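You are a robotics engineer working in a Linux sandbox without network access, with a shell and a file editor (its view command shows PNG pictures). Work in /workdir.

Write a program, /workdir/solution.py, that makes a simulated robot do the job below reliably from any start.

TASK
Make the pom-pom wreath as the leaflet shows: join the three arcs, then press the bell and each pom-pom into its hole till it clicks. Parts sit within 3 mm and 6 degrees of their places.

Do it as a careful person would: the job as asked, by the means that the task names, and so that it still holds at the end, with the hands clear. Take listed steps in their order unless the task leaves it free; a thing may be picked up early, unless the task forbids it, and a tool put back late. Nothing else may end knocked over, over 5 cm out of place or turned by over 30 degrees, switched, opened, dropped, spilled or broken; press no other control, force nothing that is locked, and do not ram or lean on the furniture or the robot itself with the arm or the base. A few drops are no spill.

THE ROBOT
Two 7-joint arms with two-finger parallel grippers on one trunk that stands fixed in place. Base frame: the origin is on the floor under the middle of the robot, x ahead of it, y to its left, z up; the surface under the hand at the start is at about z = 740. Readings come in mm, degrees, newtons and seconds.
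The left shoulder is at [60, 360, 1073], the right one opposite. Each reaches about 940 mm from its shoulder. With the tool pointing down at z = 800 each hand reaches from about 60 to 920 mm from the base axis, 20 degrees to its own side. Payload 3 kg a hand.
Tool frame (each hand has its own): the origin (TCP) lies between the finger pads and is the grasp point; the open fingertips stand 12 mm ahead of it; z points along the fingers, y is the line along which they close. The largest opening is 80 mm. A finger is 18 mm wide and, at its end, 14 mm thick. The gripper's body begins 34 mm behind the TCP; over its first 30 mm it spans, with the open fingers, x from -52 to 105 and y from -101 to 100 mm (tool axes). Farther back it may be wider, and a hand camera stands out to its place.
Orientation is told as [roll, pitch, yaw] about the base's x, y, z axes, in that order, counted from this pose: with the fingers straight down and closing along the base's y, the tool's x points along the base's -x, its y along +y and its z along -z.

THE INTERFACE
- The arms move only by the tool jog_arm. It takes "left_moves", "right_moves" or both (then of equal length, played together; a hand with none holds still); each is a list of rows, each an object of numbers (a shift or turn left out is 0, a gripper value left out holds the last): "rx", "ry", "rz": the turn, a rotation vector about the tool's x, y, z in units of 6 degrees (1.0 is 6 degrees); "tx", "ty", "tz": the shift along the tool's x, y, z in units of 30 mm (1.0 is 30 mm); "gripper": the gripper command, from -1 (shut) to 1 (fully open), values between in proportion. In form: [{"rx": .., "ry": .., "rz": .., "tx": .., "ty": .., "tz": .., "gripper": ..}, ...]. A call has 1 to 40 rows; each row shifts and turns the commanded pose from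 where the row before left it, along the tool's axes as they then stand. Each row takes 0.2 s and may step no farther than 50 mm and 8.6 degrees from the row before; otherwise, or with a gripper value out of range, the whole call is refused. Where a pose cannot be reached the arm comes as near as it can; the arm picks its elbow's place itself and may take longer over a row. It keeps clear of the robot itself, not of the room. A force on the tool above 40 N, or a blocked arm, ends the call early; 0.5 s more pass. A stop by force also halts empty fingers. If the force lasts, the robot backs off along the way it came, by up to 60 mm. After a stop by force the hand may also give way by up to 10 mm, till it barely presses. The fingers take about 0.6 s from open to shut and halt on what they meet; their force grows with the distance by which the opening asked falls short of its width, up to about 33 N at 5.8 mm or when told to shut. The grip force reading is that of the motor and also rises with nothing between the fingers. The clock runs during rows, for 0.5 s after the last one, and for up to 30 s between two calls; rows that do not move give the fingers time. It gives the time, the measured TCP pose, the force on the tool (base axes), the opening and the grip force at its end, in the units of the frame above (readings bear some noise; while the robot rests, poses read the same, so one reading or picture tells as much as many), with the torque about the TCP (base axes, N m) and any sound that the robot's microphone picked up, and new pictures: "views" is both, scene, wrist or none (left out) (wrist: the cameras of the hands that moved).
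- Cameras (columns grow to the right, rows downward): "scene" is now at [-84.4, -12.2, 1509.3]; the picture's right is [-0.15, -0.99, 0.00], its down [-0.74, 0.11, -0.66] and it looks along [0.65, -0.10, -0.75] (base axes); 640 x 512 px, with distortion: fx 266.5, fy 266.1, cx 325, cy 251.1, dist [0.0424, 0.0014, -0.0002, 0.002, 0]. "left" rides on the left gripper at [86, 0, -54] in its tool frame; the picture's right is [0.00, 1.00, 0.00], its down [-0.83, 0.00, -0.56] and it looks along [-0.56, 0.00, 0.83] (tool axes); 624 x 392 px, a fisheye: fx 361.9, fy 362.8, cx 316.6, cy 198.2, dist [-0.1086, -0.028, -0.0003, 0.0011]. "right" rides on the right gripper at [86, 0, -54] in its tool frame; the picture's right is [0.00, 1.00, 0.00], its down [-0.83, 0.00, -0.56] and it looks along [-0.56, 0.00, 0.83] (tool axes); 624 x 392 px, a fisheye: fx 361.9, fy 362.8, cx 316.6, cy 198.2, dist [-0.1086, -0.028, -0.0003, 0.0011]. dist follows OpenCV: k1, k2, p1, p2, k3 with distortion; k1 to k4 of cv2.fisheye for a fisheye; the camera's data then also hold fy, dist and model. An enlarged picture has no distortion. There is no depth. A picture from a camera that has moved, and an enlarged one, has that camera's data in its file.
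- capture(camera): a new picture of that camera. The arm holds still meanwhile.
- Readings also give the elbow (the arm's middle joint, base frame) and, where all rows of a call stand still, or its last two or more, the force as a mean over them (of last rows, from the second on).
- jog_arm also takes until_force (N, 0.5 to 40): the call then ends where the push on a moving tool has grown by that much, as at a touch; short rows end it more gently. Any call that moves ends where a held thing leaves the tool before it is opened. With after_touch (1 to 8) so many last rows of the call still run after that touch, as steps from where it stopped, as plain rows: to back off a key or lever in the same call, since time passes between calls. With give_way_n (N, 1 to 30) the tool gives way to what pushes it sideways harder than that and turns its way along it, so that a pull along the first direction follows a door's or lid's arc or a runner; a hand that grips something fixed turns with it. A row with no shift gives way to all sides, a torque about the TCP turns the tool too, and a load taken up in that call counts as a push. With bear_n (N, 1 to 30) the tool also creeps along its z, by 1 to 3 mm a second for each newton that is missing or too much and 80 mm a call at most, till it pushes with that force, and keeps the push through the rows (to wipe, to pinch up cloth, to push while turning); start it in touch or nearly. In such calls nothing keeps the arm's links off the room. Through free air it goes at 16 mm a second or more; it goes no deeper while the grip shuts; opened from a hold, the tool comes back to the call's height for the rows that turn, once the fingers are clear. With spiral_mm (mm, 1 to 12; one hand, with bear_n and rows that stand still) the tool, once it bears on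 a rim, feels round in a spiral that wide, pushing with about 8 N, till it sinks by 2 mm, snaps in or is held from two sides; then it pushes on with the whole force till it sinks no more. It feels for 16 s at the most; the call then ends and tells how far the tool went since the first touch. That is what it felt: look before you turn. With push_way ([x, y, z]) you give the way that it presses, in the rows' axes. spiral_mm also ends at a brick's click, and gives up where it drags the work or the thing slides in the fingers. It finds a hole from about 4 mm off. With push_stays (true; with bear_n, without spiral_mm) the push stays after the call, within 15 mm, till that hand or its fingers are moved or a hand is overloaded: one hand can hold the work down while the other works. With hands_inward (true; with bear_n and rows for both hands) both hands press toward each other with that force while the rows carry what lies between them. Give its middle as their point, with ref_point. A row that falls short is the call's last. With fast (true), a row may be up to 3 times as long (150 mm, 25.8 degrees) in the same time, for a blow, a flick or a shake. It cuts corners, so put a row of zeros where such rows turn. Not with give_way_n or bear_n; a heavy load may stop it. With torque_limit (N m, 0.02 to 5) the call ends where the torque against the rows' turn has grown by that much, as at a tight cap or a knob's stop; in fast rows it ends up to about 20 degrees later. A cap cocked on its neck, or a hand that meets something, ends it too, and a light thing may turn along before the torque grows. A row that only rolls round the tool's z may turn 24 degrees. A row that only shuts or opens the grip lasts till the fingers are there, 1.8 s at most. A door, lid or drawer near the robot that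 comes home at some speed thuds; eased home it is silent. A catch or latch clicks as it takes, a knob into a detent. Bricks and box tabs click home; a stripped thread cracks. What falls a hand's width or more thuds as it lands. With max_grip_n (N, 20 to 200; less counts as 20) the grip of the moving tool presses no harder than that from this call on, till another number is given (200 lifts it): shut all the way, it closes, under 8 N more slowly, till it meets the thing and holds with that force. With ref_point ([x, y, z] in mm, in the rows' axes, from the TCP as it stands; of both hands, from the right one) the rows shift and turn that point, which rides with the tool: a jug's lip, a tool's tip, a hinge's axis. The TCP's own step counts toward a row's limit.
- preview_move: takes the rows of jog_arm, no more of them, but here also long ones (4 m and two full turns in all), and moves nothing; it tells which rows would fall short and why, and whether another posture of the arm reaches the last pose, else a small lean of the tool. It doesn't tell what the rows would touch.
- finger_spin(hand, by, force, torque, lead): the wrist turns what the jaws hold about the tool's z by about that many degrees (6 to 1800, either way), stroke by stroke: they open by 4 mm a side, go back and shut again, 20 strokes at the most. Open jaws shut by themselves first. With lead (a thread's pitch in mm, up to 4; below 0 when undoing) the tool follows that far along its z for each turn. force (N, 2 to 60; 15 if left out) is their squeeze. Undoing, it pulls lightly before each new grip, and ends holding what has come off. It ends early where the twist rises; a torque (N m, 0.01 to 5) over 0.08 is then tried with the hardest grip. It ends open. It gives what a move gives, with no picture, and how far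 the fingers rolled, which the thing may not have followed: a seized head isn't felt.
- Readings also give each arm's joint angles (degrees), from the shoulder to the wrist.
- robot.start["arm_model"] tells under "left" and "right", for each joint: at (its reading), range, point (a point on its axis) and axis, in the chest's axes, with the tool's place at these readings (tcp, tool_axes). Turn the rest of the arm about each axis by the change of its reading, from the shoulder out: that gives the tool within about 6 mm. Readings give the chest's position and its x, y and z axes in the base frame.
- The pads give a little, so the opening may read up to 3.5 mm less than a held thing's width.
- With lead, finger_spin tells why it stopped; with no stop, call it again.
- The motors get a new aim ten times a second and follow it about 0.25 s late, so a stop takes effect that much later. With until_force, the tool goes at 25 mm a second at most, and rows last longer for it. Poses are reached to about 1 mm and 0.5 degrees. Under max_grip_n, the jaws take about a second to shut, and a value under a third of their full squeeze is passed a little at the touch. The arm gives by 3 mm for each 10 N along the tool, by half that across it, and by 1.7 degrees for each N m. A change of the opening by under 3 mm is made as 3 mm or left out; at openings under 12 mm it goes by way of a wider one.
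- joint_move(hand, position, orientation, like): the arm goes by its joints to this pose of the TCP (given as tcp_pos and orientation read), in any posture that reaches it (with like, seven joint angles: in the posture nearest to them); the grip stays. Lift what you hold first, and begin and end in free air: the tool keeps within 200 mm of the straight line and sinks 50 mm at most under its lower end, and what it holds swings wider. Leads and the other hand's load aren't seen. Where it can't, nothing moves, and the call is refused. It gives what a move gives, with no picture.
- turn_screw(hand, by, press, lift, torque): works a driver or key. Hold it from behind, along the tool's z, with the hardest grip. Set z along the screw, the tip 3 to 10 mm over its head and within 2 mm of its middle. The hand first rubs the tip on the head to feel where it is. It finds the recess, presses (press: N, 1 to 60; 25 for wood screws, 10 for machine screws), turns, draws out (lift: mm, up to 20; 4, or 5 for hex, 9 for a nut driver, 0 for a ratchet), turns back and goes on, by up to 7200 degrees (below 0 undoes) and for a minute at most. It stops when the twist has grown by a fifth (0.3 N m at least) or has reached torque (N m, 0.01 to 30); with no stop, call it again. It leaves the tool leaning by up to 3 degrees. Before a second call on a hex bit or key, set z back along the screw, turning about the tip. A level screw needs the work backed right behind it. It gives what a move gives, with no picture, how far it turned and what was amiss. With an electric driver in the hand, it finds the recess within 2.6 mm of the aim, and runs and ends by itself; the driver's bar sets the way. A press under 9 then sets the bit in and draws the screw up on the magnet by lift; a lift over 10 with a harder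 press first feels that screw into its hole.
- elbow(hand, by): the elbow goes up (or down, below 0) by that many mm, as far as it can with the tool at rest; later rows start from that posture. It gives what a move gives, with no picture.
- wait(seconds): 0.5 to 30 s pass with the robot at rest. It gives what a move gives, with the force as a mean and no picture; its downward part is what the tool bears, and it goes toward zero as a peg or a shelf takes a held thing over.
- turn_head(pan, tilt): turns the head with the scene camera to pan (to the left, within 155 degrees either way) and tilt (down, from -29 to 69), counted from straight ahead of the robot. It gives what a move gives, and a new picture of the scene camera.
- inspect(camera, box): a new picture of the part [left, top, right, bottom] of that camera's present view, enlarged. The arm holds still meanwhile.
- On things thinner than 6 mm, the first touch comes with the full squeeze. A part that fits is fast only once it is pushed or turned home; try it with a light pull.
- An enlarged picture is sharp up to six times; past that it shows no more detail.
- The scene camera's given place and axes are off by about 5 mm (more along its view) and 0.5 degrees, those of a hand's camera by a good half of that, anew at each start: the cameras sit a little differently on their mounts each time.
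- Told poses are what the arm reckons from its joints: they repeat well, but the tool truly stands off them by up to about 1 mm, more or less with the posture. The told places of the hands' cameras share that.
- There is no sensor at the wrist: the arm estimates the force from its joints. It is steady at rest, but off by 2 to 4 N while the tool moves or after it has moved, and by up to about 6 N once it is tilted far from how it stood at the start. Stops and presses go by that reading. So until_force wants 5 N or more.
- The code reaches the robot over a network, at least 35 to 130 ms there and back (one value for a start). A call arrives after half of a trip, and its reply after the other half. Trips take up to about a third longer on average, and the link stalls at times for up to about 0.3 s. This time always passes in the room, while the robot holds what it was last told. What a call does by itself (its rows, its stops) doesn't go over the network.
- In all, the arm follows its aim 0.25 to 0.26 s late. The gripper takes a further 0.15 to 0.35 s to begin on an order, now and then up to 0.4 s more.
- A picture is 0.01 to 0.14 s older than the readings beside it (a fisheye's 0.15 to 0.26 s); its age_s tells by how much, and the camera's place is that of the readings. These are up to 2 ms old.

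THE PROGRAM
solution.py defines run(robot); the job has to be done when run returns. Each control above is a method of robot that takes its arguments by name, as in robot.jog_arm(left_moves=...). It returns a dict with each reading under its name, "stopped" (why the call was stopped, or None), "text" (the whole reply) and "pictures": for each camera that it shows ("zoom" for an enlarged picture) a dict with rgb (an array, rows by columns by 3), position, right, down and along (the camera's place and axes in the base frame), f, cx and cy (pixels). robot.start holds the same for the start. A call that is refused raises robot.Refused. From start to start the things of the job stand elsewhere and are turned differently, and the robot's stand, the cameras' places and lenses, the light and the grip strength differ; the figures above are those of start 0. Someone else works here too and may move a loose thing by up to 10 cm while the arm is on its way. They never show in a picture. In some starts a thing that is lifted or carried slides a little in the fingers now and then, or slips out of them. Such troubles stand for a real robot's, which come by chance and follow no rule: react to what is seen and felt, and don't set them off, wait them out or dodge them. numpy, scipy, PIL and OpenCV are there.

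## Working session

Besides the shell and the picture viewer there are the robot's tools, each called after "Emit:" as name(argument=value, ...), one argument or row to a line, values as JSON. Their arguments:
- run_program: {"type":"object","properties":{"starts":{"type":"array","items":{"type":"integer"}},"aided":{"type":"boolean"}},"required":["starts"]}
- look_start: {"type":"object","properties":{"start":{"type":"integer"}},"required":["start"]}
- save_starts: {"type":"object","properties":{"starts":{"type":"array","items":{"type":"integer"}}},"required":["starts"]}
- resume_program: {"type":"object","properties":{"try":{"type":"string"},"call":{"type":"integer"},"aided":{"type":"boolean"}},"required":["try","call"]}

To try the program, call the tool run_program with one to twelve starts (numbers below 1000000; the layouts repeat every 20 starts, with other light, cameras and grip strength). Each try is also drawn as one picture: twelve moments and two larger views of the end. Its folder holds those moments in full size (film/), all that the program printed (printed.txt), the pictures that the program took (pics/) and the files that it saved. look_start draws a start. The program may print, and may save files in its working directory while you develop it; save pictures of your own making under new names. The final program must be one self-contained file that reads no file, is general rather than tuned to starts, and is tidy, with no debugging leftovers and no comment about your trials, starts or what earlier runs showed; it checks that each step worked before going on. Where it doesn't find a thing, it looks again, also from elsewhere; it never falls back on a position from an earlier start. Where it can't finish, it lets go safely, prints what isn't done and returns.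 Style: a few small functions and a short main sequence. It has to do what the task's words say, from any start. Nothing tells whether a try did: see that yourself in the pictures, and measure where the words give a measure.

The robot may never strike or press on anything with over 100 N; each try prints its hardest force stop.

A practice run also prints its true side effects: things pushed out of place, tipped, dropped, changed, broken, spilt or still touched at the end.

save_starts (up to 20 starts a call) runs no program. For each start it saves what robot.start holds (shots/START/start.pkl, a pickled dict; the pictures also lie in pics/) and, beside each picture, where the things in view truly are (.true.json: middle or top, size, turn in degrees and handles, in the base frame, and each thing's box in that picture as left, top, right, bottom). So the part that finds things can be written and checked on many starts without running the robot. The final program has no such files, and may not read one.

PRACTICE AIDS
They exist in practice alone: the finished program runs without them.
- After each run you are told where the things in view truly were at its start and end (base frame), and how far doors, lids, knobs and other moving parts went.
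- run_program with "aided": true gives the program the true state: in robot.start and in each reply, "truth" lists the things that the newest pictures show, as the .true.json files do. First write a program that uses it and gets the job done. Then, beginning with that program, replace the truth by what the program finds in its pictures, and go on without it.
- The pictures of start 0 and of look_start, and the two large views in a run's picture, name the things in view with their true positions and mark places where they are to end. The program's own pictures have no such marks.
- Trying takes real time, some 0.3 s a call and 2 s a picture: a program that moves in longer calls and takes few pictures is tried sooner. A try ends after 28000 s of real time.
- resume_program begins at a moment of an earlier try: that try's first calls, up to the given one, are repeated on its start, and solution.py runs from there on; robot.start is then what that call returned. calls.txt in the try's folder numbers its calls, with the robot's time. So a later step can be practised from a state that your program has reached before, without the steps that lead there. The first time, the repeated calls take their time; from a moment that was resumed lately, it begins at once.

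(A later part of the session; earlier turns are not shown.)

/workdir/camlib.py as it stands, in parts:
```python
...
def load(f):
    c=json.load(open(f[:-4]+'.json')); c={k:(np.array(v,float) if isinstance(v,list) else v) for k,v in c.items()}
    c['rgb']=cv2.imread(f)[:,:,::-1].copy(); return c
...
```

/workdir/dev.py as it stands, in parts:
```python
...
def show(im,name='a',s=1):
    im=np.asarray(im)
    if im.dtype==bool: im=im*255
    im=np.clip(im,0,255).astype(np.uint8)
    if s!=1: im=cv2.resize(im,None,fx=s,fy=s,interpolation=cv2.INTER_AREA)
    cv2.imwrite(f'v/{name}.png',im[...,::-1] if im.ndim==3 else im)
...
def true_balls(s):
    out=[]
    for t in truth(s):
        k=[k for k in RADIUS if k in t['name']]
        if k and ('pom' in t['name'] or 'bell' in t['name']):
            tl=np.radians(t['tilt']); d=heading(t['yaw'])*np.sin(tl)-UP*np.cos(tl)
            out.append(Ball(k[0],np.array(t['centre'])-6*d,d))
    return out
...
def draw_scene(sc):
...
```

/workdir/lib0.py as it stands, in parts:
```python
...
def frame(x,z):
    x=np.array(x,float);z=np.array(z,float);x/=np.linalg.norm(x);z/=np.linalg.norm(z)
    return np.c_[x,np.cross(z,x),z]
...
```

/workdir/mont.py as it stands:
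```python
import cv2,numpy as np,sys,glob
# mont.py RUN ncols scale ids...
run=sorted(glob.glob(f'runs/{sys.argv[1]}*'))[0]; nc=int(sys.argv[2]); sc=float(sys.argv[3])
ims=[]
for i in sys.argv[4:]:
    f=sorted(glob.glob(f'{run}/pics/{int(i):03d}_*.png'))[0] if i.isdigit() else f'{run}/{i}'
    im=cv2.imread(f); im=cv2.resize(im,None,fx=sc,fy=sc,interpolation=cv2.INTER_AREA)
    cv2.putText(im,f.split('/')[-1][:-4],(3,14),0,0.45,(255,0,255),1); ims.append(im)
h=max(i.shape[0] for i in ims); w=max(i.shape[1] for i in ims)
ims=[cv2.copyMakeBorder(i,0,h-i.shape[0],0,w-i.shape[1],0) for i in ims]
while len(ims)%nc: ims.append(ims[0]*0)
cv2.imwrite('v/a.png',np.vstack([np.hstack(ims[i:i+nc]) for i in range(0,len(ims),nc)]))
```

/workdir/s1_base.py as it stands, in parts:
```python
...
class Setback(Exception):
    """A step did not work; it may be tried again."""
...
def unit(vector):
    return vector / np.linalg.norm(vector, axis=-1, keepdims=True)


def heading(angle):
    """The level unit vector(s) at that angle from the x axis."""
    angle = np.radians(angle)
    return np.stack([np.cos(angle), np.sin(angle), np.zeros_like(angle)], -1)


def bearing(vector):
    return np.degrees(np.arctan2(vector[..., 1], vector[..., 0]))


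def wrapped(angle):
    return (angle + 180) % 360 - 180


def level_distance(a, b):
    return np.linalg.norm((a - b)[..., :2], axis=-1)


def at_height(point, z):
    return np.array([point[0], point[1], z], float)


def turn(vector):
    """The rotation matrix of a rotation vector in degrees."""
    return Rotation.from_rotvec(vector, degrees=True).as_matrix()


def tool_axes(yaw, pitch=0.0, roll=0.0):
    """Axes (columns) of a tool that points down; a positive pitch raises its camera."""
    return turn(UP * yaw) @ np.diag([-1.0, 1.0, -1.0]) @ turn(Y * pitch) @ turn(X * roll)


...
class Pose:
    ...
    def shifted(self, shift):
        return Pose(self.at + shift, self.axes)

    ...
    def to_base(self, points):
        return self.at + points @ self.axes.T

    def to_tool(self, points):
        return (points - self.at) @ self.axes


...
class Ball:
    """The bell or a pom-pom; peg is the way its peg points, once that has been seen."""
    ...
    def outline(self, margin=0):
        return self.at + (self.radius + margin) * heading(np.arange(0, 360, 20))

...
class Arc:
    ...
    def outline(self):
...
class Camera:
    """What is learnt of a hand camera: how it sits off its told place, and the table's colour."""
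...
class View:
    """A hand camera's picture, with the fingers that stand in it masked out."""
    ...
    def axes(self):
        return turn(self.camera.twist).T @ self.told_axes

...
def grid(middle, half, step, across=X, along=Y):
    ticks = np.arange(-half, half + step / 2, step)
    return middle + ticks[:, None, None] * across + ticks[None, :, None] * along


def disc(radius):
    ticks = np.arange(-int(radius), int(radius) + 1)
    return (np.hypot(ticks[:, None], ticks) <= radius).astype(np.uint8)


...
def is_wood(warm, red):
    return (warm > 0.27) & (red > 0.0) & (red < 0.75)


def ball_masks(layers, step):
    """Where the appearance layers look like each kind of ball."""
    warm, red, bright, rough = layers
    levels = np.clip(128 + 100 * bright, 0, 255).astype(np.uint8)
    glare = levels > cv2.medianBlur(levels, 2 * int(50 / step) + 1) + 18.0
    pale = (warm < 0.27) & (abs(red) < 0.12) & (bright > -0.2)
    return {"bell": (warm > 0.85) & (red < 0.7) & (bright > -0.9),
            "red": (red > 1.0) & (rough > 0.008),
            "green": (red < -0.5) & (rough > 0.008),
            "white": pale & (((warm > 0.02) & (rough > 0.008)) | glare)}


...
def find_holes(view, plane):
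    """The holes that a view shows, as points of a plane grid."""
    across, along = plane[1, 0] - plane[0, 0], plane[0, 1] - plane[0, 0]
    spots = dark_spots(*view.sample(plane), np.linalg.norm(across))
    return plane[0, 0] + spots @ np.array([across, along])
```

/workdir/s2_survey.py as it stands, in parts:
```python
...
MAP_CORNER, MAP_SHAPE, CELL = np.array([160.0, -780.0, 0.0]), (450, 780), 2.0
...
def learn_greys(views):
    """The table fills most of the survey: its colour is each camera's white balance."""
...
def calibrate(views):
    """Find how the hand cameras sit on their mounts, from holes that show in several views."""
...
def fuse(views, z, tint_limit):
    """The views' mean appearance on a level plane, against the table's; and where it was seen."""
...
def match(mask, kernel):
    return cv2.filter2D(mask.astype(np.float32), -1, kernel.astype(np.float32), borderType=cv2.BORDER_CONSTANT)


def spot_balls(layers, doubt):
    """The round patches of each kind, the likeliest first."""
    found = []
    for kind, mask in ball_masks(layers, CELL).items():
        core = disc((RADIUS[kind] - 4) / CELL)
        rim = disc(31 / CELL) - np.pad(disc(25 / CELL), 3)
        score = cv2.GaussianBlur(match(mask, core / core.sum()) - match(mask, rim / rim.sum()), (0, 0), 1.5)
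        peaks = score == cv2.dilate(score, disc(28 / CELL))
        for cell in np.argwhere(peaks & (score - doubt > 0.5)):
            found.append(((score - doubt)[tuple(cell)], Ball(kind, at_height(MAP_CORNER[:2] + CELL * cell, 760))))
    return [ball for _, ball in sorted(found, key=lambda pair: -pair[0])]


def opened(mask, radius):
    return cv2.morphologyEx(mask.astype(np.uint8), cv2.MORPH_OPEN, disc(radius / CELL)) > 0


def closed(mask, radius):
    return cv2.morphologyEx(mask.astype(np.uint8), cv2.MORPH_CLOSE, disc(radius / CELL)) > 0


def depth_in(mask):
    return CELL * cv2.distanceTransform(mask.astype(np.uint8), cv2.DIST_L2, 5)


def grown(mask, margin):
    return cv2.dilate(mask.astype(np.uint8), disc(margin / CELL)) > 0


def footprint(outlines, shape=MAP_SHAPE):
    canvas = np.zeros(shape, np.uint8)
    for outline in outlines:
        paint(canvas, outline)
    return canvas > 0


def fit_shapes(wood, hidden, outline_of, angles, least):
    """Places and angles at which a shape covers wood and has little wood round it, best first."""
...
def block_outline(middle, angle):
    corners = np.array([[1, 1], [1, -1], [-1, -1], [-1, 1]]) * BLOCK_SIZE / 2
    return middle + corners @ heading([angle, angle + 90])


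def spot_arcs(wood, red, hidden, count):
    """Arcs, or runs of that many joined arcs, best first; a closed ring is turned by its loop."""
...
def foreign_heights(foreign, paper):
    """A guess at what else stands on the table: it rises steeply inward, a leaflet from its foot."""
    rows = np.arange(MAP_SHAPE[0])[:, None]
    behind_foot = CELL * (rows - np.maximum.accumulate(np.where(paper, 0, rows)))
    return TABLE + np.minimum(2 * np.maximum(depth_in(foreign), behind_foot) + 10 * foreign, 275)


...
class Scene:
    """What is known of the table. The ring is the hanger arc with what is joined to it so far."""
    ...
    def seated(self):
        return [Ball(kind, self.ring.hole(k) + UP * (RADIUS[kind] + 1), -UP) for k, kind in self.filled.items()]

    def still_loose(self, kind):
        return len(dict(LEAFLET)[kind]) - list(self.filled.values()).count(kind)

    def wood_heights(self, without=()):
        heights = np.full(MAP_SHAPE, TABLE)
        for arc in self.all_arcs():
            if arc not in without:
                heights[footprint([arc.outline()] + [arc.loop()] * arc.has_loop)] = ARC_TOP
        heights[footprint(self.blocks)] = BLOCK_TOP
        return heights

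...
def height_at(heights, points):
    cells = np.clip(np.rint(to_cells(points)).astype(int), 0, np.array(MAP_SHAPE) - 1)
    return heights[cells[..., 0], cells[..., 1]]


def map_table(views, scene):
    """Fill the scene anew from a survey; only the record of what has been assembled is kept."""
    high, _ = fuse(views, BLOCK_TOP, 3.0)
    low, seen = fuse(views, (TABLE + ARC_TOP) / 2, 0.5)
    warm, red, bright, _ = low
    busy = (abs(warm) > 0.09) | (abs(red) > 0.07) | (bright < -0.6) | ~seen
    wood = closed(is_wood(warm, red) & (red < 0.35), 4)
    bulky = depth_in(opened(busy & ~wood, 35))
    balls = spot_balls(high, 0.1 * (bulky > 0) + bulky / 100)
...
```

View /workdir/v/a.png

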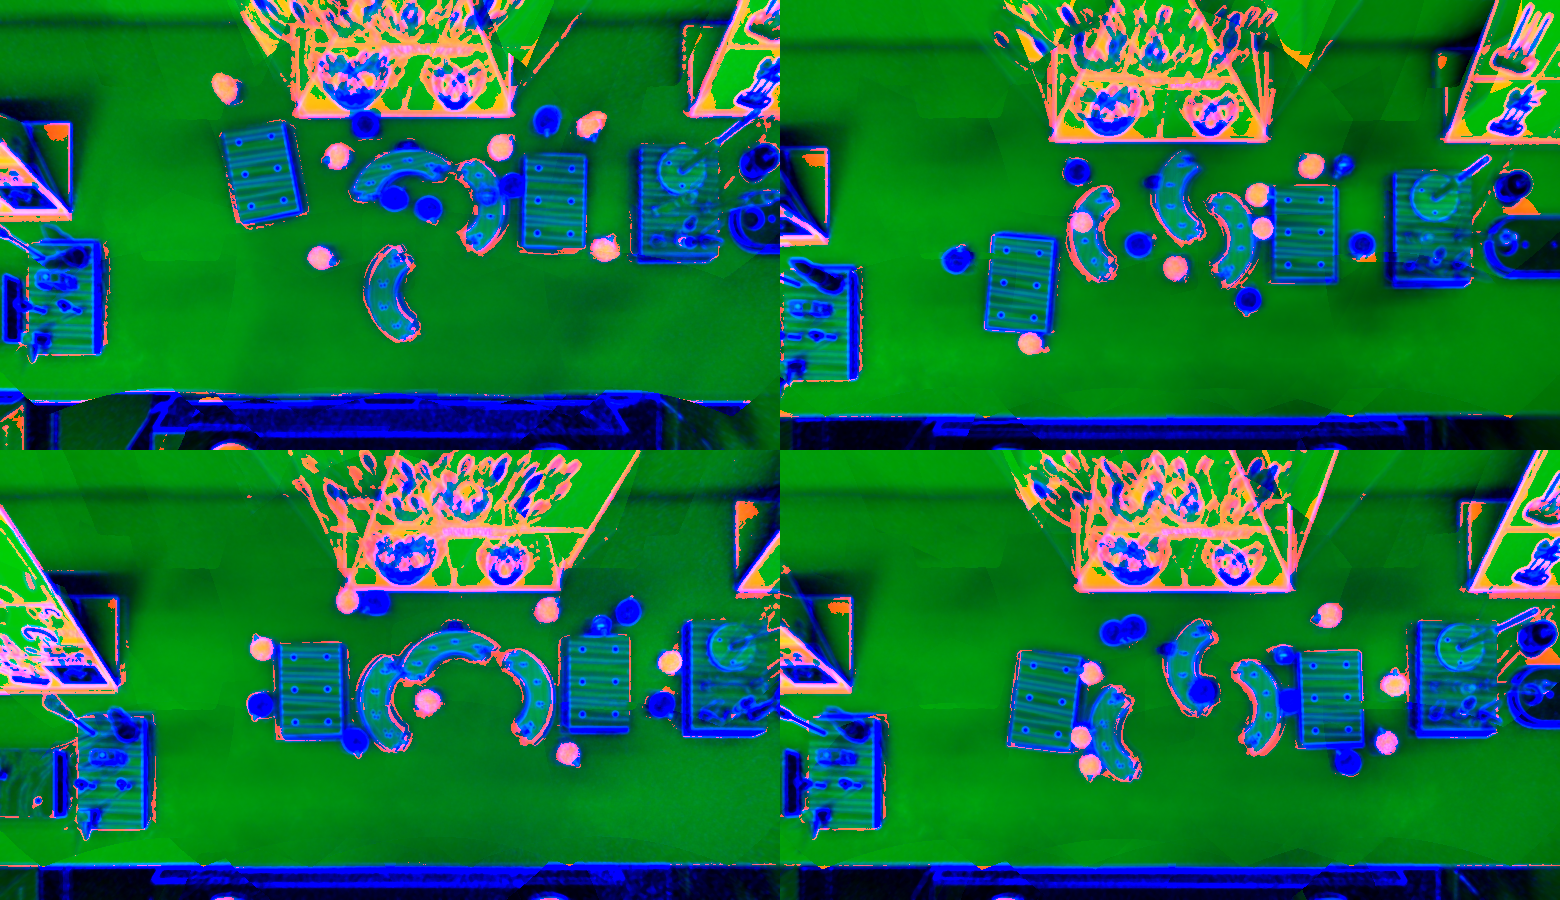

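```bash
cd /workdir && python3 - <<'E'
s=open('s2_survey.py').read()
a=s.index('def spot_balls'); b=s.index('def opened(mask')
s=s[:a]+'''def spot_balls(layers):
    """The round patches of each kind, each with a score of up to 1."""
    for kind, mask in ball_masks(layers, CELL).items():
        core = disc((RADIUS[kind] - 4) / CELL)
        rim = disc(33 / CELL) - np.pad(disc(27 / CELL), 3)
        score = cv2.GaussianBlur(match(mask, core / core.sum()) - match(mask, rim / rim.sum()), (0, 0), 1.5)
        for cell in np.argwhere((score > 0.55) & (score == cv2.dilate(score, disc(28 / CELL)))):
            yield score[tuple(cell)], Ball(kind, at_height(MAP_CORNER[:2] + CELL * cell, 760))


'''+s[b:]
a=s.index('def map_table')
s=s[:a]+'''def map_wood(scene, high, low, hidden):
    blocks = fit_shapes(closed(is_wood(*high[:2]), 4), hidden, block_outline, range(0, 180, 2), 0.74)
    scene.blocks = [block_outline(*fit) for fit in islice(blocks, 2)]
    red = low[1] > 0.35
    wood = closed(is_wood(*low[:2]) & ~red, 4) & ~footprint(scene.blocks)
    joined = scene.ring.count if scene.ring and scene.ring.count > 1 else 0
    scene.ring = next(spot_arcs(wood, red, hidden, joined), scene.ring) if joined else None
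    if scene.ring:
        scene.ring.has_loop = True
        wood &= ~grown(footprint([scene.ring.outline()]), 2)
    scene.arcs = list(islice(spot_arcs(wood, red, hidden, 1), 3 - joined))


def map_balls(scene, patches, busy):
    """Keep the likeliest patches; those on a leaflet or another kit are unlikely."""
    under = scene.wood_heights()
    depth = depth_in(opened(closed(busy & ~grown(under > TABLE, 16), 10), 40))
    doubt = 0.15 * (depth > 0) + depth / 100
    ranked = sorted(((score - height_at(doubt, ball.at), ball) for score, ball in patches), key=lambda pair: -pair[0])
    balls = [ball for score, ball in ranked if score > 0.4 and abs(ball.at[1]) < 720
             and all(level_distance(ball.at, other.at) > 22 for other in scene.seated())]
    scene.balls = [ball for kind in RADIUS
                   for ball in [ball for ball in balls if ball.kind == kind][:scene.still_loose(kind)]]
    for ball in scene.balls:
        ball.at[2] = height_at(under, ball.at) + ball.radius


def map_table(views, scene):
    """Fill the scene anew from a survey; only the record of what has been assembled is kept."""
    high, _ = fuse(views, BLOCK_TOP, 3.0)
    low, seen = fuse(views, (TABLE + ARC_TOP) / 2, 0.5)
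    warm, red, bright, rough = low
    busy = (abs(warm) > 0.09) | (abs(red) > 0.07) | (bright < -0.6) | ~seen
    patches = list(spot_balls(high))
    map_wood(scene, high, low, footprint(ball.outline(2) for score, ball in patches if score > 0.7))
    map_balls(scene, patches, busy | (rough > 0.01) | (bright > 0.45))
    known = (scene.wood_heights() > TABLE) | footprint(ball.outline(2) for ball in scene.balls + scene.seated())
    bulky = opened(busy & ~known, 25)
    paper = ndimage.binary_fill_holes(opened(closed(bulky & (warm < 0.3) & (bright > -0.5), 10), 14))
    scene.fixed = foreign_heights(bulky | opened(busy & ~grown(known, 14), 8), paper)
'''
open('s2_survey.py','w').write(s)
E
cat > t10.py <<'E'
import dev
from dev import *
ims=[]
for s in range(20,30):
    F=pickle.load(open(f'v/fuse{s}.pkl','rb')); dev.fuse=lambda v,z,l:F[int(z<750)]
    sc=Scene(); t0=time.time(); T=true_balls(s)
    def spy(it,key):
        r=__builtins__.sorted(it,key=key)
        if r and isinstance(r[0][1],Ball):
            ok=[min(level_distance(b.at,t.at) for t in T if t.kind==b.kind)<16 for _,b in r]
            print('   worst true',[(round(float(x),2),b.kind) for (x,b),o in zip(r,ok) if o][-2:],'best false',[(round(float(x),2),b.kind,b.at[:2].astype(int).tolist()) for (x,b),o in zip(r,ok) if not o][:2])
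        return r
    dev.sorted=spy
    map_table(None,sc); pickle.dump(sc,open(f'v/scene{s}.pkl','wb'))
    miss=[t.kind for t in T if min([level_distance(b.at,t.at) for b in sc.balls if b.kind==t.kind]+[99])>16]
    print(s,round(time.time()-t0,1),len(sc.blocks),[a.has_loop for a in sc.arcs],len(sc.balls),miss)
    ims.append(draw_scene(sc))
show(np.vstack([np.hstack(ims[i:i+2]) for i in range(0,10,2)]),s=0.6)
E
python3 t10.py
```

```text
   worst true [(0.73, 'white'), (0.67, 'red')] best false [(0.76, 'white', [818, -412]), (0.67, 'white', [970, 244])]
20 6.1 2 [False, True, False] 12 ['white']
   worst true [(0.77, 'white'), (0.66, 'red')] best false [(0.64, 'white', [934, -708]), (0.62, 'white', [584, 564])]
21 5.5 2 [False, True, False] 12 []
   worst true [(0.87, 'white'), (0.83, 'white')] best false [(0.81, 'white', [644, -710]), (0.67, 'white', [582, 708])]
22 5.8 2 [False, True, False] 12 []
   worst true [(0.8, 'bell'), (0.76, 'white')] best false [(0.71, 'white', [778, -760]), (0.57, 'white', [942, -662])]
23 5.4 2 [False, True, False] 12 []
   worst true [(0.79, 'white'), (0.78, 'white')] best false [(0.66, 'white', [908, 90]), (0.66, 'white', [936, -712])]
24 5.3 2 [False, False, True] 12 []
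   worst true [(0.61, 'white'), (0.61, 'green')] best false [(0.63, 'white', [784, -726]), (0.6, 'white', [938, -712])]
25 5.5 2 [False, False, True] 12 []
   worst true [(0.86, 'bell'), (0.85, 'white')] best false [(0.72, 'white', [776, -758]), (0.56, 'white', [636, -766])]
26 5.7 2 [False, True, False] 12 []
   worst true [(0.87, 'white'), (0.84, 'white')] best false [(0.68, 'white', [778, -764]), (0.6, 'white', [846, -100])]
27 5.6 2 [False, False, True] 12 []
   worst true [(0.85, 'white'), (0.85, 'white')] best false [(0.69, 'white', [934, -454]), (0.65, 'white', [644, -604])]
28 5.5 2 [False, False, False] 12 []
   worst true [(0.83, 'bell'), (0.71, 'white')] best false [(0.83, 'white', [644, -758]), (0.74, 'white', [780, -762])]
29 5.6 2 [False, False, True] 12 []
```

```bash
cd /workdir && sed -i 's/"white": pale & (((warm > 0.02) & (rough > 0.008)) | glare)}/"white": pale \& (rough > 0.008) \& ((warm > 0.02) | glare)}/' s1_base.py && python3 t10.py | grep -v "12 \[\]"
```

```text
   worst true [(0.73, 'white'), (0.67, 'red')] best false [(0.76, 'white', [818, -412]), (0.63, 'white', [836, -616])]
20 6.4 2 [False, True, False] 12 ['white']
   worst true [(0.77, 'white'), (0.66, 'red')] best false [(0.71, 'white', [776, -712]), (0.62, 'white', [584, 564])]
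   worst true [(0.87, 'white'), (0.83, 'white')] best false [(0.67, 'white', [582, 708]), (0.6, 'white', [780, -656])]
   worst true [(0.8, 'bell'), (0.76, 'white')] best false [(0.75, 'white', [780, -666]), (0.75, 'white', [778, -760])]
   worst true [(0.79, 'white'), (0.78, 'white')] best false [(0.68, 'white', [778, -714]), (0.66, 'white', [908, 90])]
   worst true [(0.61, 'white'), (0.61, 'green')] best false [(0.68, 'white', [778, -714]), (0.5, 'white', [908, 88])]
25 6.2 2 [False, False, True] 12 ['white']
   worst true [(0.86, 'bell'), (0.85, 'white')] best false [(0.74, 'white', [776, -760]), (0.7, 'white', [778, -666])]
   worst true [(0.87, 'white'), (0.84, 'white')] best false [(0.69, 'white', [778, -762]), (0.6, 'white', [846, -100])]
   worst true [(0.85, 'white'), (0.85, 'white')] best false [(0.56, 'white', [774, 288]), (0.44, 'white', [784, -764])]
   worst true [(0.83, 'bell'), (0.71, 'white')] best false [(0.7, 'white', [778, -758]), (0.69, 'white', [586, 660])]
```

```bash
cd /workdir && python3 - <<'E'
s=open('s2_survey.py').read()
s=s.replace("if score > 0.4 and abs(ball.at[1]) < 720","if score > 0.52 and abs(ball.at[1]) < 700")
s=s.replace("[:scene.still_loose(kind)]]","[:scene.still_loose(kind) + 2]]")
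s=s.replace('''    paper = ndimage.binary_fill_holes(opened(closed(bulky & (warm < 0.3) & (bright > -0.5), 10), 14))
''','''    paper = opened(closed(bulky & (warm < 0.3) & (bright > -0.5), 10), 14)
    paper = ndimage.binary_fill_holes(closed(paper, 40))
''')
s=s.replace('''    def wood_heights(''','''    def likely(self, kind):
        return [ball for ball in self.balls if ball.kind == kind][:self.still_loose(kind)]

    def wood_heights(''')
open('s2_survey.py','w').write(s)
E
cat > s4_rig.py <<'E'


# ---------------------------------------------------------------- the robot

ROW_SHIFT, ROW_TURN, MOST_ROWS = 48.0, 8.2, 40


def shoulder(hand):
    return np.array([60.0, 360.0 * SIDE[hand], 1073.0])


def lean_and_yaw(hand, pose):
    """The tool's lean as a rotation vector, its yaw, and the yaw at which the wrist is mid-range."""
    along = pose.axes[:, 2]
    axis = np.cross(along, UP)
    lean = axis / (np.linalg.norm(axis) + 1e-9) * np.degrees(np.arccos(np.clip(-along[2], -1, 1)))
    easiest = bearing(pose.at - shoulder(hand)) - 45 * SIDE[hand]
    yaw = bearing(-(turn(lean).T @ pose.axes)[:, 0])
    return lean, easiest + wrapped(yaw - easiest), easiest


def poses_between(hand, start, end, step=ROW_SHIFT):
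    """Poses one row apart on a straight line; the yaw goes the way round that the wrist can."""
    (lean, yaw, _), (last_lean, last_yaw, _) = lean_and_yaw(hand, start), lean_and_yaw(hand, end)
    swing = np.linalg.norm(last_lean - lean)
    angle = np.hypot(abs(last_yaw - yaw) + 0.4 * swing, swing)
    count = int(np.ceil(max(np.linalg.norm(end.at - start.at) / step, angle / ROW_TURN, 1)))
    return [Pose(start.at + share * (end.at - start.at),
                 turn(lean + share * (last_lean - lean)) @ tool_axes(yaw + share * (last_yaw - yaw)))
            for share in np.arange(1, count + 1) / count]


def row_between(start, end):
    spin = Rotation.from_matrix(start.axes.T @ end.axes).as_rotvec(degrees=True)
    return dict(zip(("tx", "ty", "tz", "rx", "ry", "rz"), map(float, [*start.to_tool(end.at) / 30, *spin / 6])))


def finger_corners(pose, opening):
    """The corners of boxes round the pad and the shank of each finger."""
    boxes = (((-2, 17), (-6, 15)), ((-2, 30), (-36, 0)))
    return [pose.to_base(np.array([[x, side * (opening / 2 + y), z] for x, y, z in product((-12, 12), *box)]))
            for side in (1, -1) for box in boxes]


class Rig:
    """Moves the hands, works the grips and takes pictures."""

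    def __init__(self, robot):
        self.robot, self.state = robot, robot.start
        self.aim = {hand: self.pose(hand) for hand in HANDS}
        self.cameras = {hand: Camera() for hand in HANDS}

    def pose(self, hand):
        angles = Rotation.from_euler("xyz", self.state[hand + "_orientation"], degrees=True)
        return Pose(np.array(self.state[hand + "_tcp_pos"], float), angles.as_matrix() @ tool_axes(0))

    def opening(self, hand):
        return self.state[hand + "_grip_width"]

    def push(self, hand):
        return self.state[hand + "_ft_force"][2]

    def jog(self, rows, **options):
        self.state = self.robot.jog_arm(**{hand + "_moves": moves for hand, moves in rows.items()}, **options)
        if self.state["stopped"]:
            self.aim.update({hand: self.pose(hand) for hand in rows})
        return not self.state["stopped"]

    def try_move(self, paths, opening=None, rest=0, step=ROW_SHIFT, **options):
        """Take each hand through its poses; tells whether they got there without a stop."""
        rows = {}
        for hand, path in paths.items():
            poses = [self.aim[hand]]
            for goal in path:
                poses += poses_between(hand, poses[-1], goal, step)
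            rows[hand] = [row_between(*pair) for pair in zip(poses, poses[1:])]
            self.aim[hand] = poses[-1]
        for hand, width in (opening or {}).items():
            rows[hand][0]["gripper"] = width / 40 - 1
        count = max(map(len, rows.values())) + rest
        rows = {hand: moves + [{}] * (count - len(moves)) for hand, moves in rows.items()}
        return all(self.jog({hand: moves[first:first + MOST_ROWS] for hand, moves in rows.items()}, **options)
                   for first in range(0, count, MOST_ROWS))

    def move(self, paths, **options):
        if not self.try_move(paths, **options):
            raise Setback(f"the arm was stopped: {self.state['stopped']}")
        for hand in paths:
            if np.linalg.norm(self.pose(hand).at - self.aim[hand].at) > 20:
                self.aim[hand] = self.pose(hand)
                raise Setback(f"the {hand} hand fell short")

    def grip(self, hand, opening):
        """Open or shut the fingers; gives the opening that they came to."""
        self.jog({hand: [{"gripper": opening / 40 - 1}]})
        return self.opening(hand)

    def look(self, hand):
        """A picture from a hand that rests in free air; its aim is then where it stands."""
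        self.state = self.robot.capture(camera=hand)
        self.aim[hand] = self.pose(hand)
        fingers = finger_corners(self.pose(hand), self.opening(hand))
        return View(self.state["pictures"][hand], self.cameras[hand], fingers)
E
cat > s3_close.py <<'E'


# ---------------------------------------------------------------- close looks

ARC_FRAME_HOLES = HOLE_CIRCLE * heading(np.array([a + 120 * i for i in range(3) for a in ARC_HOLES]))


def frame_of(arc):
    return Pose(arc.centre, turn(UP * arc.angle))


def fit_frame(view, frame, count, reach=12.0, tilt_slack=0.3, height_slack=1.0):
    """Refine the frame of an arc, or of joined ones, by its holes; also gives which of them show."""
    holes = ARC_FRAME_HOLES[:4 * count]
    middle = frame.to_base(holes.mean(0))
    found = find_holes(view, grid(middle, 130, 0.4, frame.axes[:, 0], frame.axes[:, 1]))
    gaps = np.linalg.norm(frame.to_base(holes)[:, None] - found, axis=-1)
    shown = np.flatnonzero((gaps < reach).any(1))
    if not len(shown):
        return frame, shown
    rays = unit(found[gaps[shown].argmin(1)] - view.at)
    pivot = frame.to_base(holes[shown].mean(0))

    def moved(values):
        spin = turn(values[3:])
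        return Pose(pivot + values[:3] + spin @ (frame.at - pivot), spin @ frame.axes)

    def misfit(values):
        misses = np.cross(moved(values).to_base(holes[shown]) - view.at, rays)
        return np.concatenate([misses.ravel() / 0.15, values / [5, 5, height_slack, tilt_slack, tilt_slack, 3]])

    fit = least_squares(misfit, np.zeros(6), loss="soft_l1")
    misses = np.linalg.norm(fit.fun[:-6].reshape(-1, 3), axis=1) * 0.15
    return moved(fit.x), shown[misses < 1.2]
E
cat > build.sh <<'E'
#!/bin/sh
# build.sh [experiment.py]
if [ -n "$1" ]; then cat $(ls s[1-6]_*.py) devrun.py $1 > solution.py; else cat s[1-7]_*.py > solution.py; fi
python3 -m py_compile solution.py && wc -l solution.py
E
chmod +x build.sh
cat > devrun.py <<'E'


import pickle, time
np.set_printoptions(precision=2, suppress=True, linewidth=200)
def show(rig,h,tag=''):
    r=rig.state
    extra=[l for l in r['text'].split('\n') if not l.startswith(('left_','right_','chest','head','time_s')) and 'joints allow' not in l and l.strip()]
    print(tag,'t',r['time_s'],h,r[h+'_tcp_pos'],r[h+'_orientation'],'F',r[h+'_ft_force'],'T',r[h+'_ft_torque'],'w',r[h+'_grip_width'],r['stopped'] or '',extra or '')
E
cat > exp.py <<'E'
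SURVEY = ((450, 420, 0, 15), (700, 420, 0, 8), (700, 110, 0, 8), (450, 110, 0, 15), (560, 170, -90, 15), (560, 200, -180, 0))
def survey_pose(hand, x, y, yaw, pitch):
    return Pose(np.array([x, y * SIDE[hand], 1040.0]), tool_axes(yaw * SIDE[hand], pitch))
def survey(rig):
    views=[]
    for i in range(6):
        order={'left':SURVEY[i],'right':SURVEY[3-i if i<4 else i]}
        rig.move({h:[survey_pose(h,*order[h])] for h in HANDS},opening={h:0 for h in HANDS},rest=3)
        views+=[rig.look(h) for h in HANDS]
    return views
def arc_grip(frame,sense):
    # camera on the socket side for sense=+1
    ang=bearing(frame.axes[:,0])
    return Pose(at_height(frame.to_base(X*88),754),tool_axes(ang+90*sense))
def run(robot):
    rig=Rig(robot); V=survey(rig); learn_greys(V); calibrate(V); sc=Scene(); map_table(V,sc)
    print([(c.shift,c.twist,c.grey) for c in rig.cameras.values()])
    print(sc.arcs)
    rig.move({'left':[Pose(np.array([450,380,1000.]),tool_axes(-45))],'right':[Pose(np.array([450,-380,1000.]),tool_axes(45))]},rest=3)
    pickle.dump(({h:(c.shift,c.twist,c.grey) for h,c in rig.cameras.items()},[(a.centre,a.angle,a.has_loop) for a in sc.arcs]),open('state.pkl','wb'))
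E
./build.sh exp.py
```

```text
693 solution.py
```

Emit:
run_program(
  starts=[19],
)

```text
start 19: the program crashed; ended at 3 s after 2 calls; force stops 0; side effects: none; picture: runs/012_start19/film.png
truly, at the start (base frame, mm): hanger arc middle [710.0, -102.0, 746.0], turned -76.0 degrees; wreath arc middle [535.0, 13.0, 746.0], turned -72.0 degrees; wreath arc middle [634.0, -276.0, 746.0], turned -178.0 degrees; big white pom-pom middle [794.0, -16.0, 757.0], turned -79.0 degrees; wreath bell middle [617.0, -520.0, 758.0], turned 20.0 degrees; big white pom-pom middle [716.0, 51.0, 760.0], turned 140.0 degrees; big green pom-pom middle [511.0, -440.0, 760.0], turned 50.0 degrees; big white pom-pom middle [493.0, -374.0, 760.0], turned 106.0 degrees; big red pom-pom middle [519.0, 129.0, 760.0], turned 179.0 degrees; big white pom-pom middle [703.0, 127.0, 761.0], turned -134.0 degrees; big green pom-pom middle [493.0, -98.0, 760.0], turned -33.0 degrees; big white pom-pom middle [665.0, -341.0, 760.0], turned -65.0 degrees; big red pom-pom middle [795.0, -495.0, 760.0], turned 60.0 degrees; big white pom-pom middle [788.0, -424.0, 760.0], turned -156.0 degrees; big green pom-pom middle [835.0, 200.0, 759.0], turned -41.0 degrees; turned post middle [633.0, -627.0, 825.0], turned -90.0 degrees
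truly, at the end (base frame, mm): hanger arc middle [710.0, -102.0, 746.0], turned -76.0 degrees; wreath arc middle [535.0, 13.0, 746.0], turned -72.0 degrees; wreath arc middle [634.0, -276.0, 746.0], turned -178.0 degrees; big white pom-pom middle [794.0, -16.0, 757.0], turned -79.0 degrees; wreath bell middle [617.0, -520.0, 758.0], turned 20.0 degrees; big white pom-pom middle [716.0, 51.0, 760.0], turned 140.0 degrees; big green pom-pom middle [511.0, -440.0, 760.0], turned 50.0 degrees; big white pom-pom middle [493.0, -374.0, 760.0], turned 106.0 degrees; big red pom-pom middle [519.0, 129.0, 760.0], turned 179.0 degrees; big white pom-pom middle [703.0, 127.0, 761.0], turned -134.0 degrees; big green pom-pom middle [493.0, -98.0, 760.0], turned -33.0 degrees; big white pom-pom middle [665.0, -341.0, 760.0], turned -65.0 degrees; big red pom-pom middle [795.0, -495.0, 760.0], turned 60.0 degrees; big white pom-pom middle [788.0, -424.0, 760.0], turned -156.0 degrees; big green pom-pom middle [835.0, 200.0, 759.0], turned -41.0 degrees; mitten arm middle [435.0, 520.0, 784.0], turned -90.0 degrees
Traceback (most recent call last):
  File "solution.py", line 689, in run
    rig=Rig(robot); V=survey(rig); learn_greys(V); calibrate(V); sc=Scene(); map_table(V,sc)
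                      ~~~~~~^^^^^
  File "solution.py", line 682, in survey
    views+=[rig.look(h) for h in HANDS]
            ~~~~~~~~^^^
  File "solution.py", line 663, in look
    self.aim[hand] = self.pose(hand)
                     ~~~~~~~~~^^^^^^
  File "solution.py", line 616, in pose
    angles = Rotation.from_euler("xyz", self.state[hand + "_orientation"], degrees=True)
                                        ~~~~~~~~~~^^^^^^^^^^^^^^^^^^^^^^^
KeyError: 'left_orientation'
```

```bash
cd /workdir && python3 - <<'E'
s=open('s4_rig.py').read()
a=s.index('    def look(self')
s=s[:a]+'''    def look(self, *hands):
        """Let hands come to rest in free air and take a picture from each."""
        self.jog({hand: [{}] * 2 for hand in hands}, views="wrist")
        self.aim.update({hand: self.pose(hand) for hand in hands})
        return [View(self.state["pictures"][hand], self.cameras[hand],
                     finger_corners(self.pose(hand), self.opening(hand))) for hand in hands]
'''
open('s4_rig.py','w').write(s)
s=open('exp.py').read()
s=s.replace("opening={h:0 for h in HANDS},rest=3)","opening={h:0 for h in HANDS})").replace("views+=[rig.look(h) for h in HANDS]","views+=rig.look(*HANDS)")
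open('exp.py','w').write(s)
E
./build.sh exp.py
```

```text
693 solution.py
```

Emit:
run_program(
  starts=[19],
)

```text
start 19: the program ran to its end; ended at 45 s after 13 calls; force stops 0; side effects: none; picture: runs/013_start19/film.png
truly, at the start (base frame, mm): hanger arc middle [710.0, -102.0, 746.0], turned -76.0 degrees; wreath arc middle [535.0, 13.0, 746.0], turned -72.0 degrees; wreath arc middle [634.0, -276.0, 746.0], turned -178.0 degrees; big white pom-pom middle [794.0, -16.0, 757.0], turned -79.0 degrees; wreath bell middle [617.0, -520.0, 758.0], turned 20.0 degrees; big white pom-pom middle [716.0, 51.0, 760.0], turned 140.0 degrees; big green pom-pom middle [511.0, -440.0, 760.0], turned 50.0 degrees; big white pom-pom middle [493.0, -374.0, 760.0], turned 106.0 degrees; big red pom-pom middle [519.0, 129.0, 760.0], turned 179.0 degrees; big white pom-pom middle [703.0, 127.0, 761.0], turned -134.0 degrees; big green pom-pom middle [493.0, -98.0, 760.0], turned -33.0 degrees; big white pom-pom middle [665.0, -341.0, 760.0], turned -65.0 degrees; big red pom-pom middle [795.0, -495.0, 760.0], turned 60.0 degrees; big white pom-pom middle [788.0, -424.0, 760.0], turned -156.0 degrees; big green pom-pom middle [835.0, 200.0, 759.0], turned -41.0 degrees; turned post middle [633.0, -627.0, 825.0], turned -90.0 degrees
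truly, at the end (base frame, mm): hanger arc middle [710.0, -102.0, 746.0], turned -76.0 degrees; wreath arc middle [535.0, 13.0, 746.0], turned -72.0 degrees; wreath arc middle [634.0, -276.0, 746.0], turned -178.0 degrees; big white pom-pom middle [794.0, -16.0, 757.0], turned -79.0 degrees; wreath bell middle [617.0, -520.0, 758.0], turned 20.0 degrees; big white pom-pom middle [716.0, 51.0, 760.0], turned 140.0 degrees; big green pom-pom middle [511.0, -440.0, 760.0], turned 50.0 degrees; big white pom-pom middle [493.0, -374.0, 760.0], turned 106.0 degrees; big red pom-pom middle [519.0, 129.0, 760.0], turned 179.0 degrees; big white pom-pom middle [703.0, 127.0, 761.0], turned -134.0 degrees; big green pom-pom middle [493.0, -98.0, 760.0], turned -33.0 degrees; big white pom-pom middle [665.0, -341.0, 760.0], turned -65.0 degrees; big red pom-pom middle [795.0, -495.0, 760.0], turned 60.0 degrees; big white pom-pom middle [788.0, -424.0, 760.0], turned -156.0 degrees; big green pom-pom middle [835.0, 200.0, 759.0], turned -41.0 degrees; mitten arm middle [435.0, 520.0, 784.0], turned -90.0 degrees
[(array([-3.28, -1.42, -4.02]), array([-0.25,  0.03, -0.21]), array([0.97, 1.  , 1.01])), (array([-0.35,  1.5 ,  2.21]), array([ 0.04, -0.3 ,  0.1 ]), array([1.01, 1.  , 0.97]))]
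[Arc(centre=array([ 632., -206.,  752.]), angle=np.float64(272.0), count=1, has_loop=False), Arc(centre=array([468.,  -8., 752.]), angle=np.float64(18.0), count=1, has_loop=False), Arc(centre=array([ 634., -120.,  752.]), angle=np.float64(14.0), count=1, has_loop=True)]
```

```bash
cd /workdir && cp exp.py exp_survey.py && cat > exp.py <<'E'
A=np.array
def arc_grip(frame,sense):
    return Pose(at_height(frame.to_base(X*88),754),tool_axes(bearing(frame.axes[:,0])+90*sense))
def compose(a,b): return Pose(a.to_base(b.at),a.axes@b.axes)
def inverse(a): return Pose(-a.at@a.axes,a.axes.T)
def fr(f): return f.at,Rotation.from_matrix(f.axes).as_euler('xyz',degrees=True)
def run(robot):
    rig=Rig(robot); h='right'
    rig.cameras['right']=Camera(A([-0.35,1.5,2.21]),A([0.04,-0.3,0.1]),A([1.01,1,.97]))
    arc=frame_of(Arc(A([468.,-8,752]),18.)); ring=frame_of(Arc(A([634.,-120,752]),14.))
    g=arc_grip(arc,1)
    rig.move({h:[g.shifted(UP*150),g.shifted(UP*110)]},opening={h:62}); v,=rig.look(h)
    arc,shown=fit_frame(v,arc,1); print('arc',*fr(arc),shown)
    g=arc_grip(arc,1)
    rig.move({h:[g.shifted(UP*30)]}); rig.try_move({h:[g]},until_force=10); show(rig,h,'down')
    rig.grip(h,0); show(rig,h,'grip')
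    held=compose(inverse(rig.pose(h)),arc)
    goal=Pose(ring.at,ring.axes@turn(UP*120)); p=compose(goal,inverse(held))
    q=p.shifted(UP*60-p.axes[:,0]*40)
    rig.move({h:[g.shifted(UP*70),q]}); v,=rig.look(h); show(rig,h,'look')
    f,shown=fit_frame(v,compose(rig.pose(h),held),1,tilt_slack=1.0,height_slack=2); print('held before',*fr(held)); held=compose(inverse(rig.pose(h)),f); print('held',*fr(held),shown)
    ring,shown=fit_frame(v,ring,1); print('ring',*fr(ring),shown)
    ring=Pose(ring.at,turn(UP*bearing(ring.axes[:,0])))
    goal=Pose(ring.at,ring.axes@turn(UP*120)); p=compose(goal,inverse(held))
    rig.move({h:[p.shifted(UP*22)]}); v,=rig.look(h); show(rig,h,'hover'); print(*fr(p))
    f,shown=fit_frame(v,compose(rig.pose(h),held),1,tilt_slack=1.0,height_slack=2); print('held',*fr(compose(inverse(rig.pose(h)),f)),shown)
    r2,shown=fit_frame(v,ring,1); print('ring',*fr(r2),shown)
    rig.move({h:[p.shifted(UP*15)]},rest=2); show(rig,h,'hover')
    for z in (12,10,8,6,4,2,0,-2,-4):
        ok=rig.try_move({h:[p.shifted(UP*z)]},rest=2); show(rig,h,z)
    rig.look(h)
    rig.grip(h,62); show(rig,h,'open')
    rig.move({h:[p.shifted(UP*150)]}); v,=rig.look(h)
    print('ring',*fr(fit_frame(v,ring,1)[0])); f,s=fit_frame(v,goal,1); print('arc',*fr(f),s)
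E
./build.sh exp.py; tail -3 runs/013_start19/calls.txt | cut -c1-150
```

```text
707 solution.py
11 25.9 s jog_arm
12 26.9 s jog_arm
13 44.9 s jog_arm
```

Emit:
resume_program(
  try="013_start19",
  call=13,
)

```text
start 19: the program ran to its end; ended at 79 s after 23 calls; force stops 0; side effects: none; picture: runs/014_start19/film.png
truly, at the start (base frame, mm): hanger arc middle [710.0, -102.0, 746.0], turned -76.0 degrees; wreath arc middle [535.0, 13.0, 746.0], turned -72.0 degrees; wreath arc middle [634.0, -276.0, 746.0], turned -178.0 degrees; big white pom-pom middle [794.0, -16.0, 757.0], turned -79.0 degrees; wreath bell middle [617.0, -520.0, 758.0], turned 20.0 degrees; big white pom-pom middle [716.0, 51.0, 760.0], turned 140.0 degrees; big green pom-pom middle [511.0, -440.0, 760.0], turned 50.0 degrees; big white pom-pom middle [493.0, -374.0, 760.0], turned 106.0 degrees; big red pom-pom middle [519.0, 129.0, 760.0], turned 179.0 degrees; big white pom-pom middle [703.0, 127.0, 761.0], turned -134.0 degrees; big green pom-pom middle [493.0, -98.0, 760.0], turned -33.0 degrees; big white pom-pom middle [665.0, -341.0, 760.0], turned -65.0 degrees; big red pom-pom middle [795.0, -495.0, 760.0], turned 60.0 degrees; big white pom-pom middle [788.0, -424.0, 760.0], turned -156.0 degrees; big green pom-pom middle [835.0, 200.0, 759.0], turned -41.0 degrees; turned post middle [633.0, -627.0, 825.0], turned -90.0 degrees
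truly, at the end (base frame, mm): hanger arc middle [711.0, -102.0, 746.0], turned -77.0 degrees; wreath arc middle [587.0, -70.0, 746.0], turned 44.0 degrees; wreath arc middle [634.0, -276.0, 746.0], turned -178.0 degrees; big white pom-pom middle [794.0, -16.0, 757.0], turned -79.0 degrees; wreath bell middle [617.0, -520.0, 758.0], turned 20.0 degrees; big white pom-pom middle [716.0, 51.0, 760.0], turned 140.0 degrees; big green pom-pom middle [511.0, -440.0, 760.0], turned 50.0 degrees; big white pom-pom middle [493.0, -374.0, 760.0], turned 106.0 degrees; big red pom-pom middle [519.0, 129.0, 760.0], turned 179.0 degrees; big white pom-pom middle [703.0, 127.0, 761.0], turned -134.0 degrees; big green pom-pom middle [493.0, -98.0, 760.0], turned -33.0 degrees; big white pom-pom middle [665.0, -341.0, 760.0], turned -65.0 degrees; big red pom-pom middle [795.0, -495.0, 760.0], turned 60.0 degrees; big white pom-pom middle [788.0, -424.0, 760.0], turned -156.0 degrees; big green pom-pom middle [835.0, 200.0, 759.0], turned -41.0 degrees; mitten arm middle [435.0, 520.0, 784.0], turned -90.0 degrees
arc [467.4   -7.56 752.25] [-0.02  0.01 17.98] [0 1 2 3]
down t 51.8 right [551.2, 19.9, 754.1] [0.1, -0.1, 108.0] F [1.3, -1.5, -0.1] T [0.19, 0.29, -0.05] w 62.2  
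grip t 53.5 right [551.1, 19.9, 754.0] [0.1, -0.1, 108.0] F [1.0, -1.3, 0.3] T [0.18, 0.28, -0.05] w 44.2  
look t 58.7 right [544.5, -84.7, 812.9] [0.1, -0.2, -135.6] F [3.0, 0.1, -0.9] T [-0.11, 0.36, -0.02] w 44.2  
held before [ 0.26 88.09  1.9 ] [179.88   0.09 -89.98]
held [ 0.92 87.    1.02] [179.79  -0.18 -90.07] [1 2 3]
ring [ 634. -120.  752.] [ 0.  0. 14.] []
hover t 61.0 right [572.7, -58.4, 776.1] [-0.4, 0.0, -136.2] F [0.7, -0.9, -0.2] T [0.11, 0.18, 0.09] w 44.2  
[572.99 -57.98 753.3 ] [-179.82    0.21   43.93]
held [ 1.12 87.07  0.57] [179.75  -0.41 -90.06] [1 2 3]
ring [ 634. -120.  752.] [ 0.  0. 14.] []
hover t 62.5 right [573.8, -57.9, 768.6] [-0.3, 0.0, -136.2] F [0.8, -0.6, -0.2] T [0.11, 0.19, 0.01] w 44.2  
12 t 63.7 right [573.9, -57.9, 765.2] [-0.1, -0.4, -136.2] F [0.3, -0.2, 0.6] T [-0.02, 0.13, 0.09] w 44.2  
10 t 65.0 right [573.0, -57.5, 763.5] [-0.1, -0.4, -136.2] F [1.2, -0.5, 0.7] T [0.03, 0.34, 0.09] w 44.2  
8 t 66.2 right [572.9, -57.6, 761.5] [-0.1, -0.4, -136.2] F [1.4, -0.6, -0.8] T [0.09, 0.3, 0.11] w 44.2  
6 t 67.5 right [573.0, -57.6, 759.1] [-0.1, -0.4, -136.2] F [1.5, -0.4, -1.5] T [-0.02, 0.24, 0.08] w 44.2  
4 t 68.7 right [573.1, -57.7, 757.3] [-0.1, -0.4, -136.2] F [1.2, 0.2, 0.8] T [-0.06, 0.19, 0.05] w 44.2  
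2 t 70.0 right [573.0, -57.6, 755.7] [-0.1, -0.4, -136.2] F [1.4, -1.2, -0.3] T [0.1, 0.19, 0.05] w 44.2  
0 t 71.2 right [573.2, -57.7, 753.6] [0.0, -0.4, -136.2] F [-0.3, 0.7, 1.9] T [-0.06, 0.04, 0.03] w 44.2  
-2 t 72.5 right [573.3, -57.7, 753.6] [0.0, -0.4, -136.2] F [-1.2, -0.1, 6.0] T [-0.09, 0.03, 0.01] w 44.2  
-4 t 73.8 right [573.7, -57.4, 753.6] [0.0, -0.3, -136.2] F [-2.4, -1.2, 10.9] T [-0.05, 0.03, 0.08] w 44.2  
open t 76.5 right [573.6, -57.5, 753.6] [0.0, -0.4, -136.2] F [0.4, -1.2, 1.9] T [0.13, 0.09, 0.04] w 62.2  
ring [ 633.34 -120.01  752.12] [-0.01 -0.   13.12]
arc [ 633.75 -119.79  752.54] [ -0.02   0.01 133.49] [0 1 2 3]
```

```bash
cd /workdir && ls runs/014_start19/pics | grep png | tail -5; python3 mont.py 014 2 1 $(ls runs/014_start19/pics | grep png | tail -5 | cut -c1-3)
```

```text
021_right.png
028_right.png
030_right.png
044_right.png
047_right.png
```

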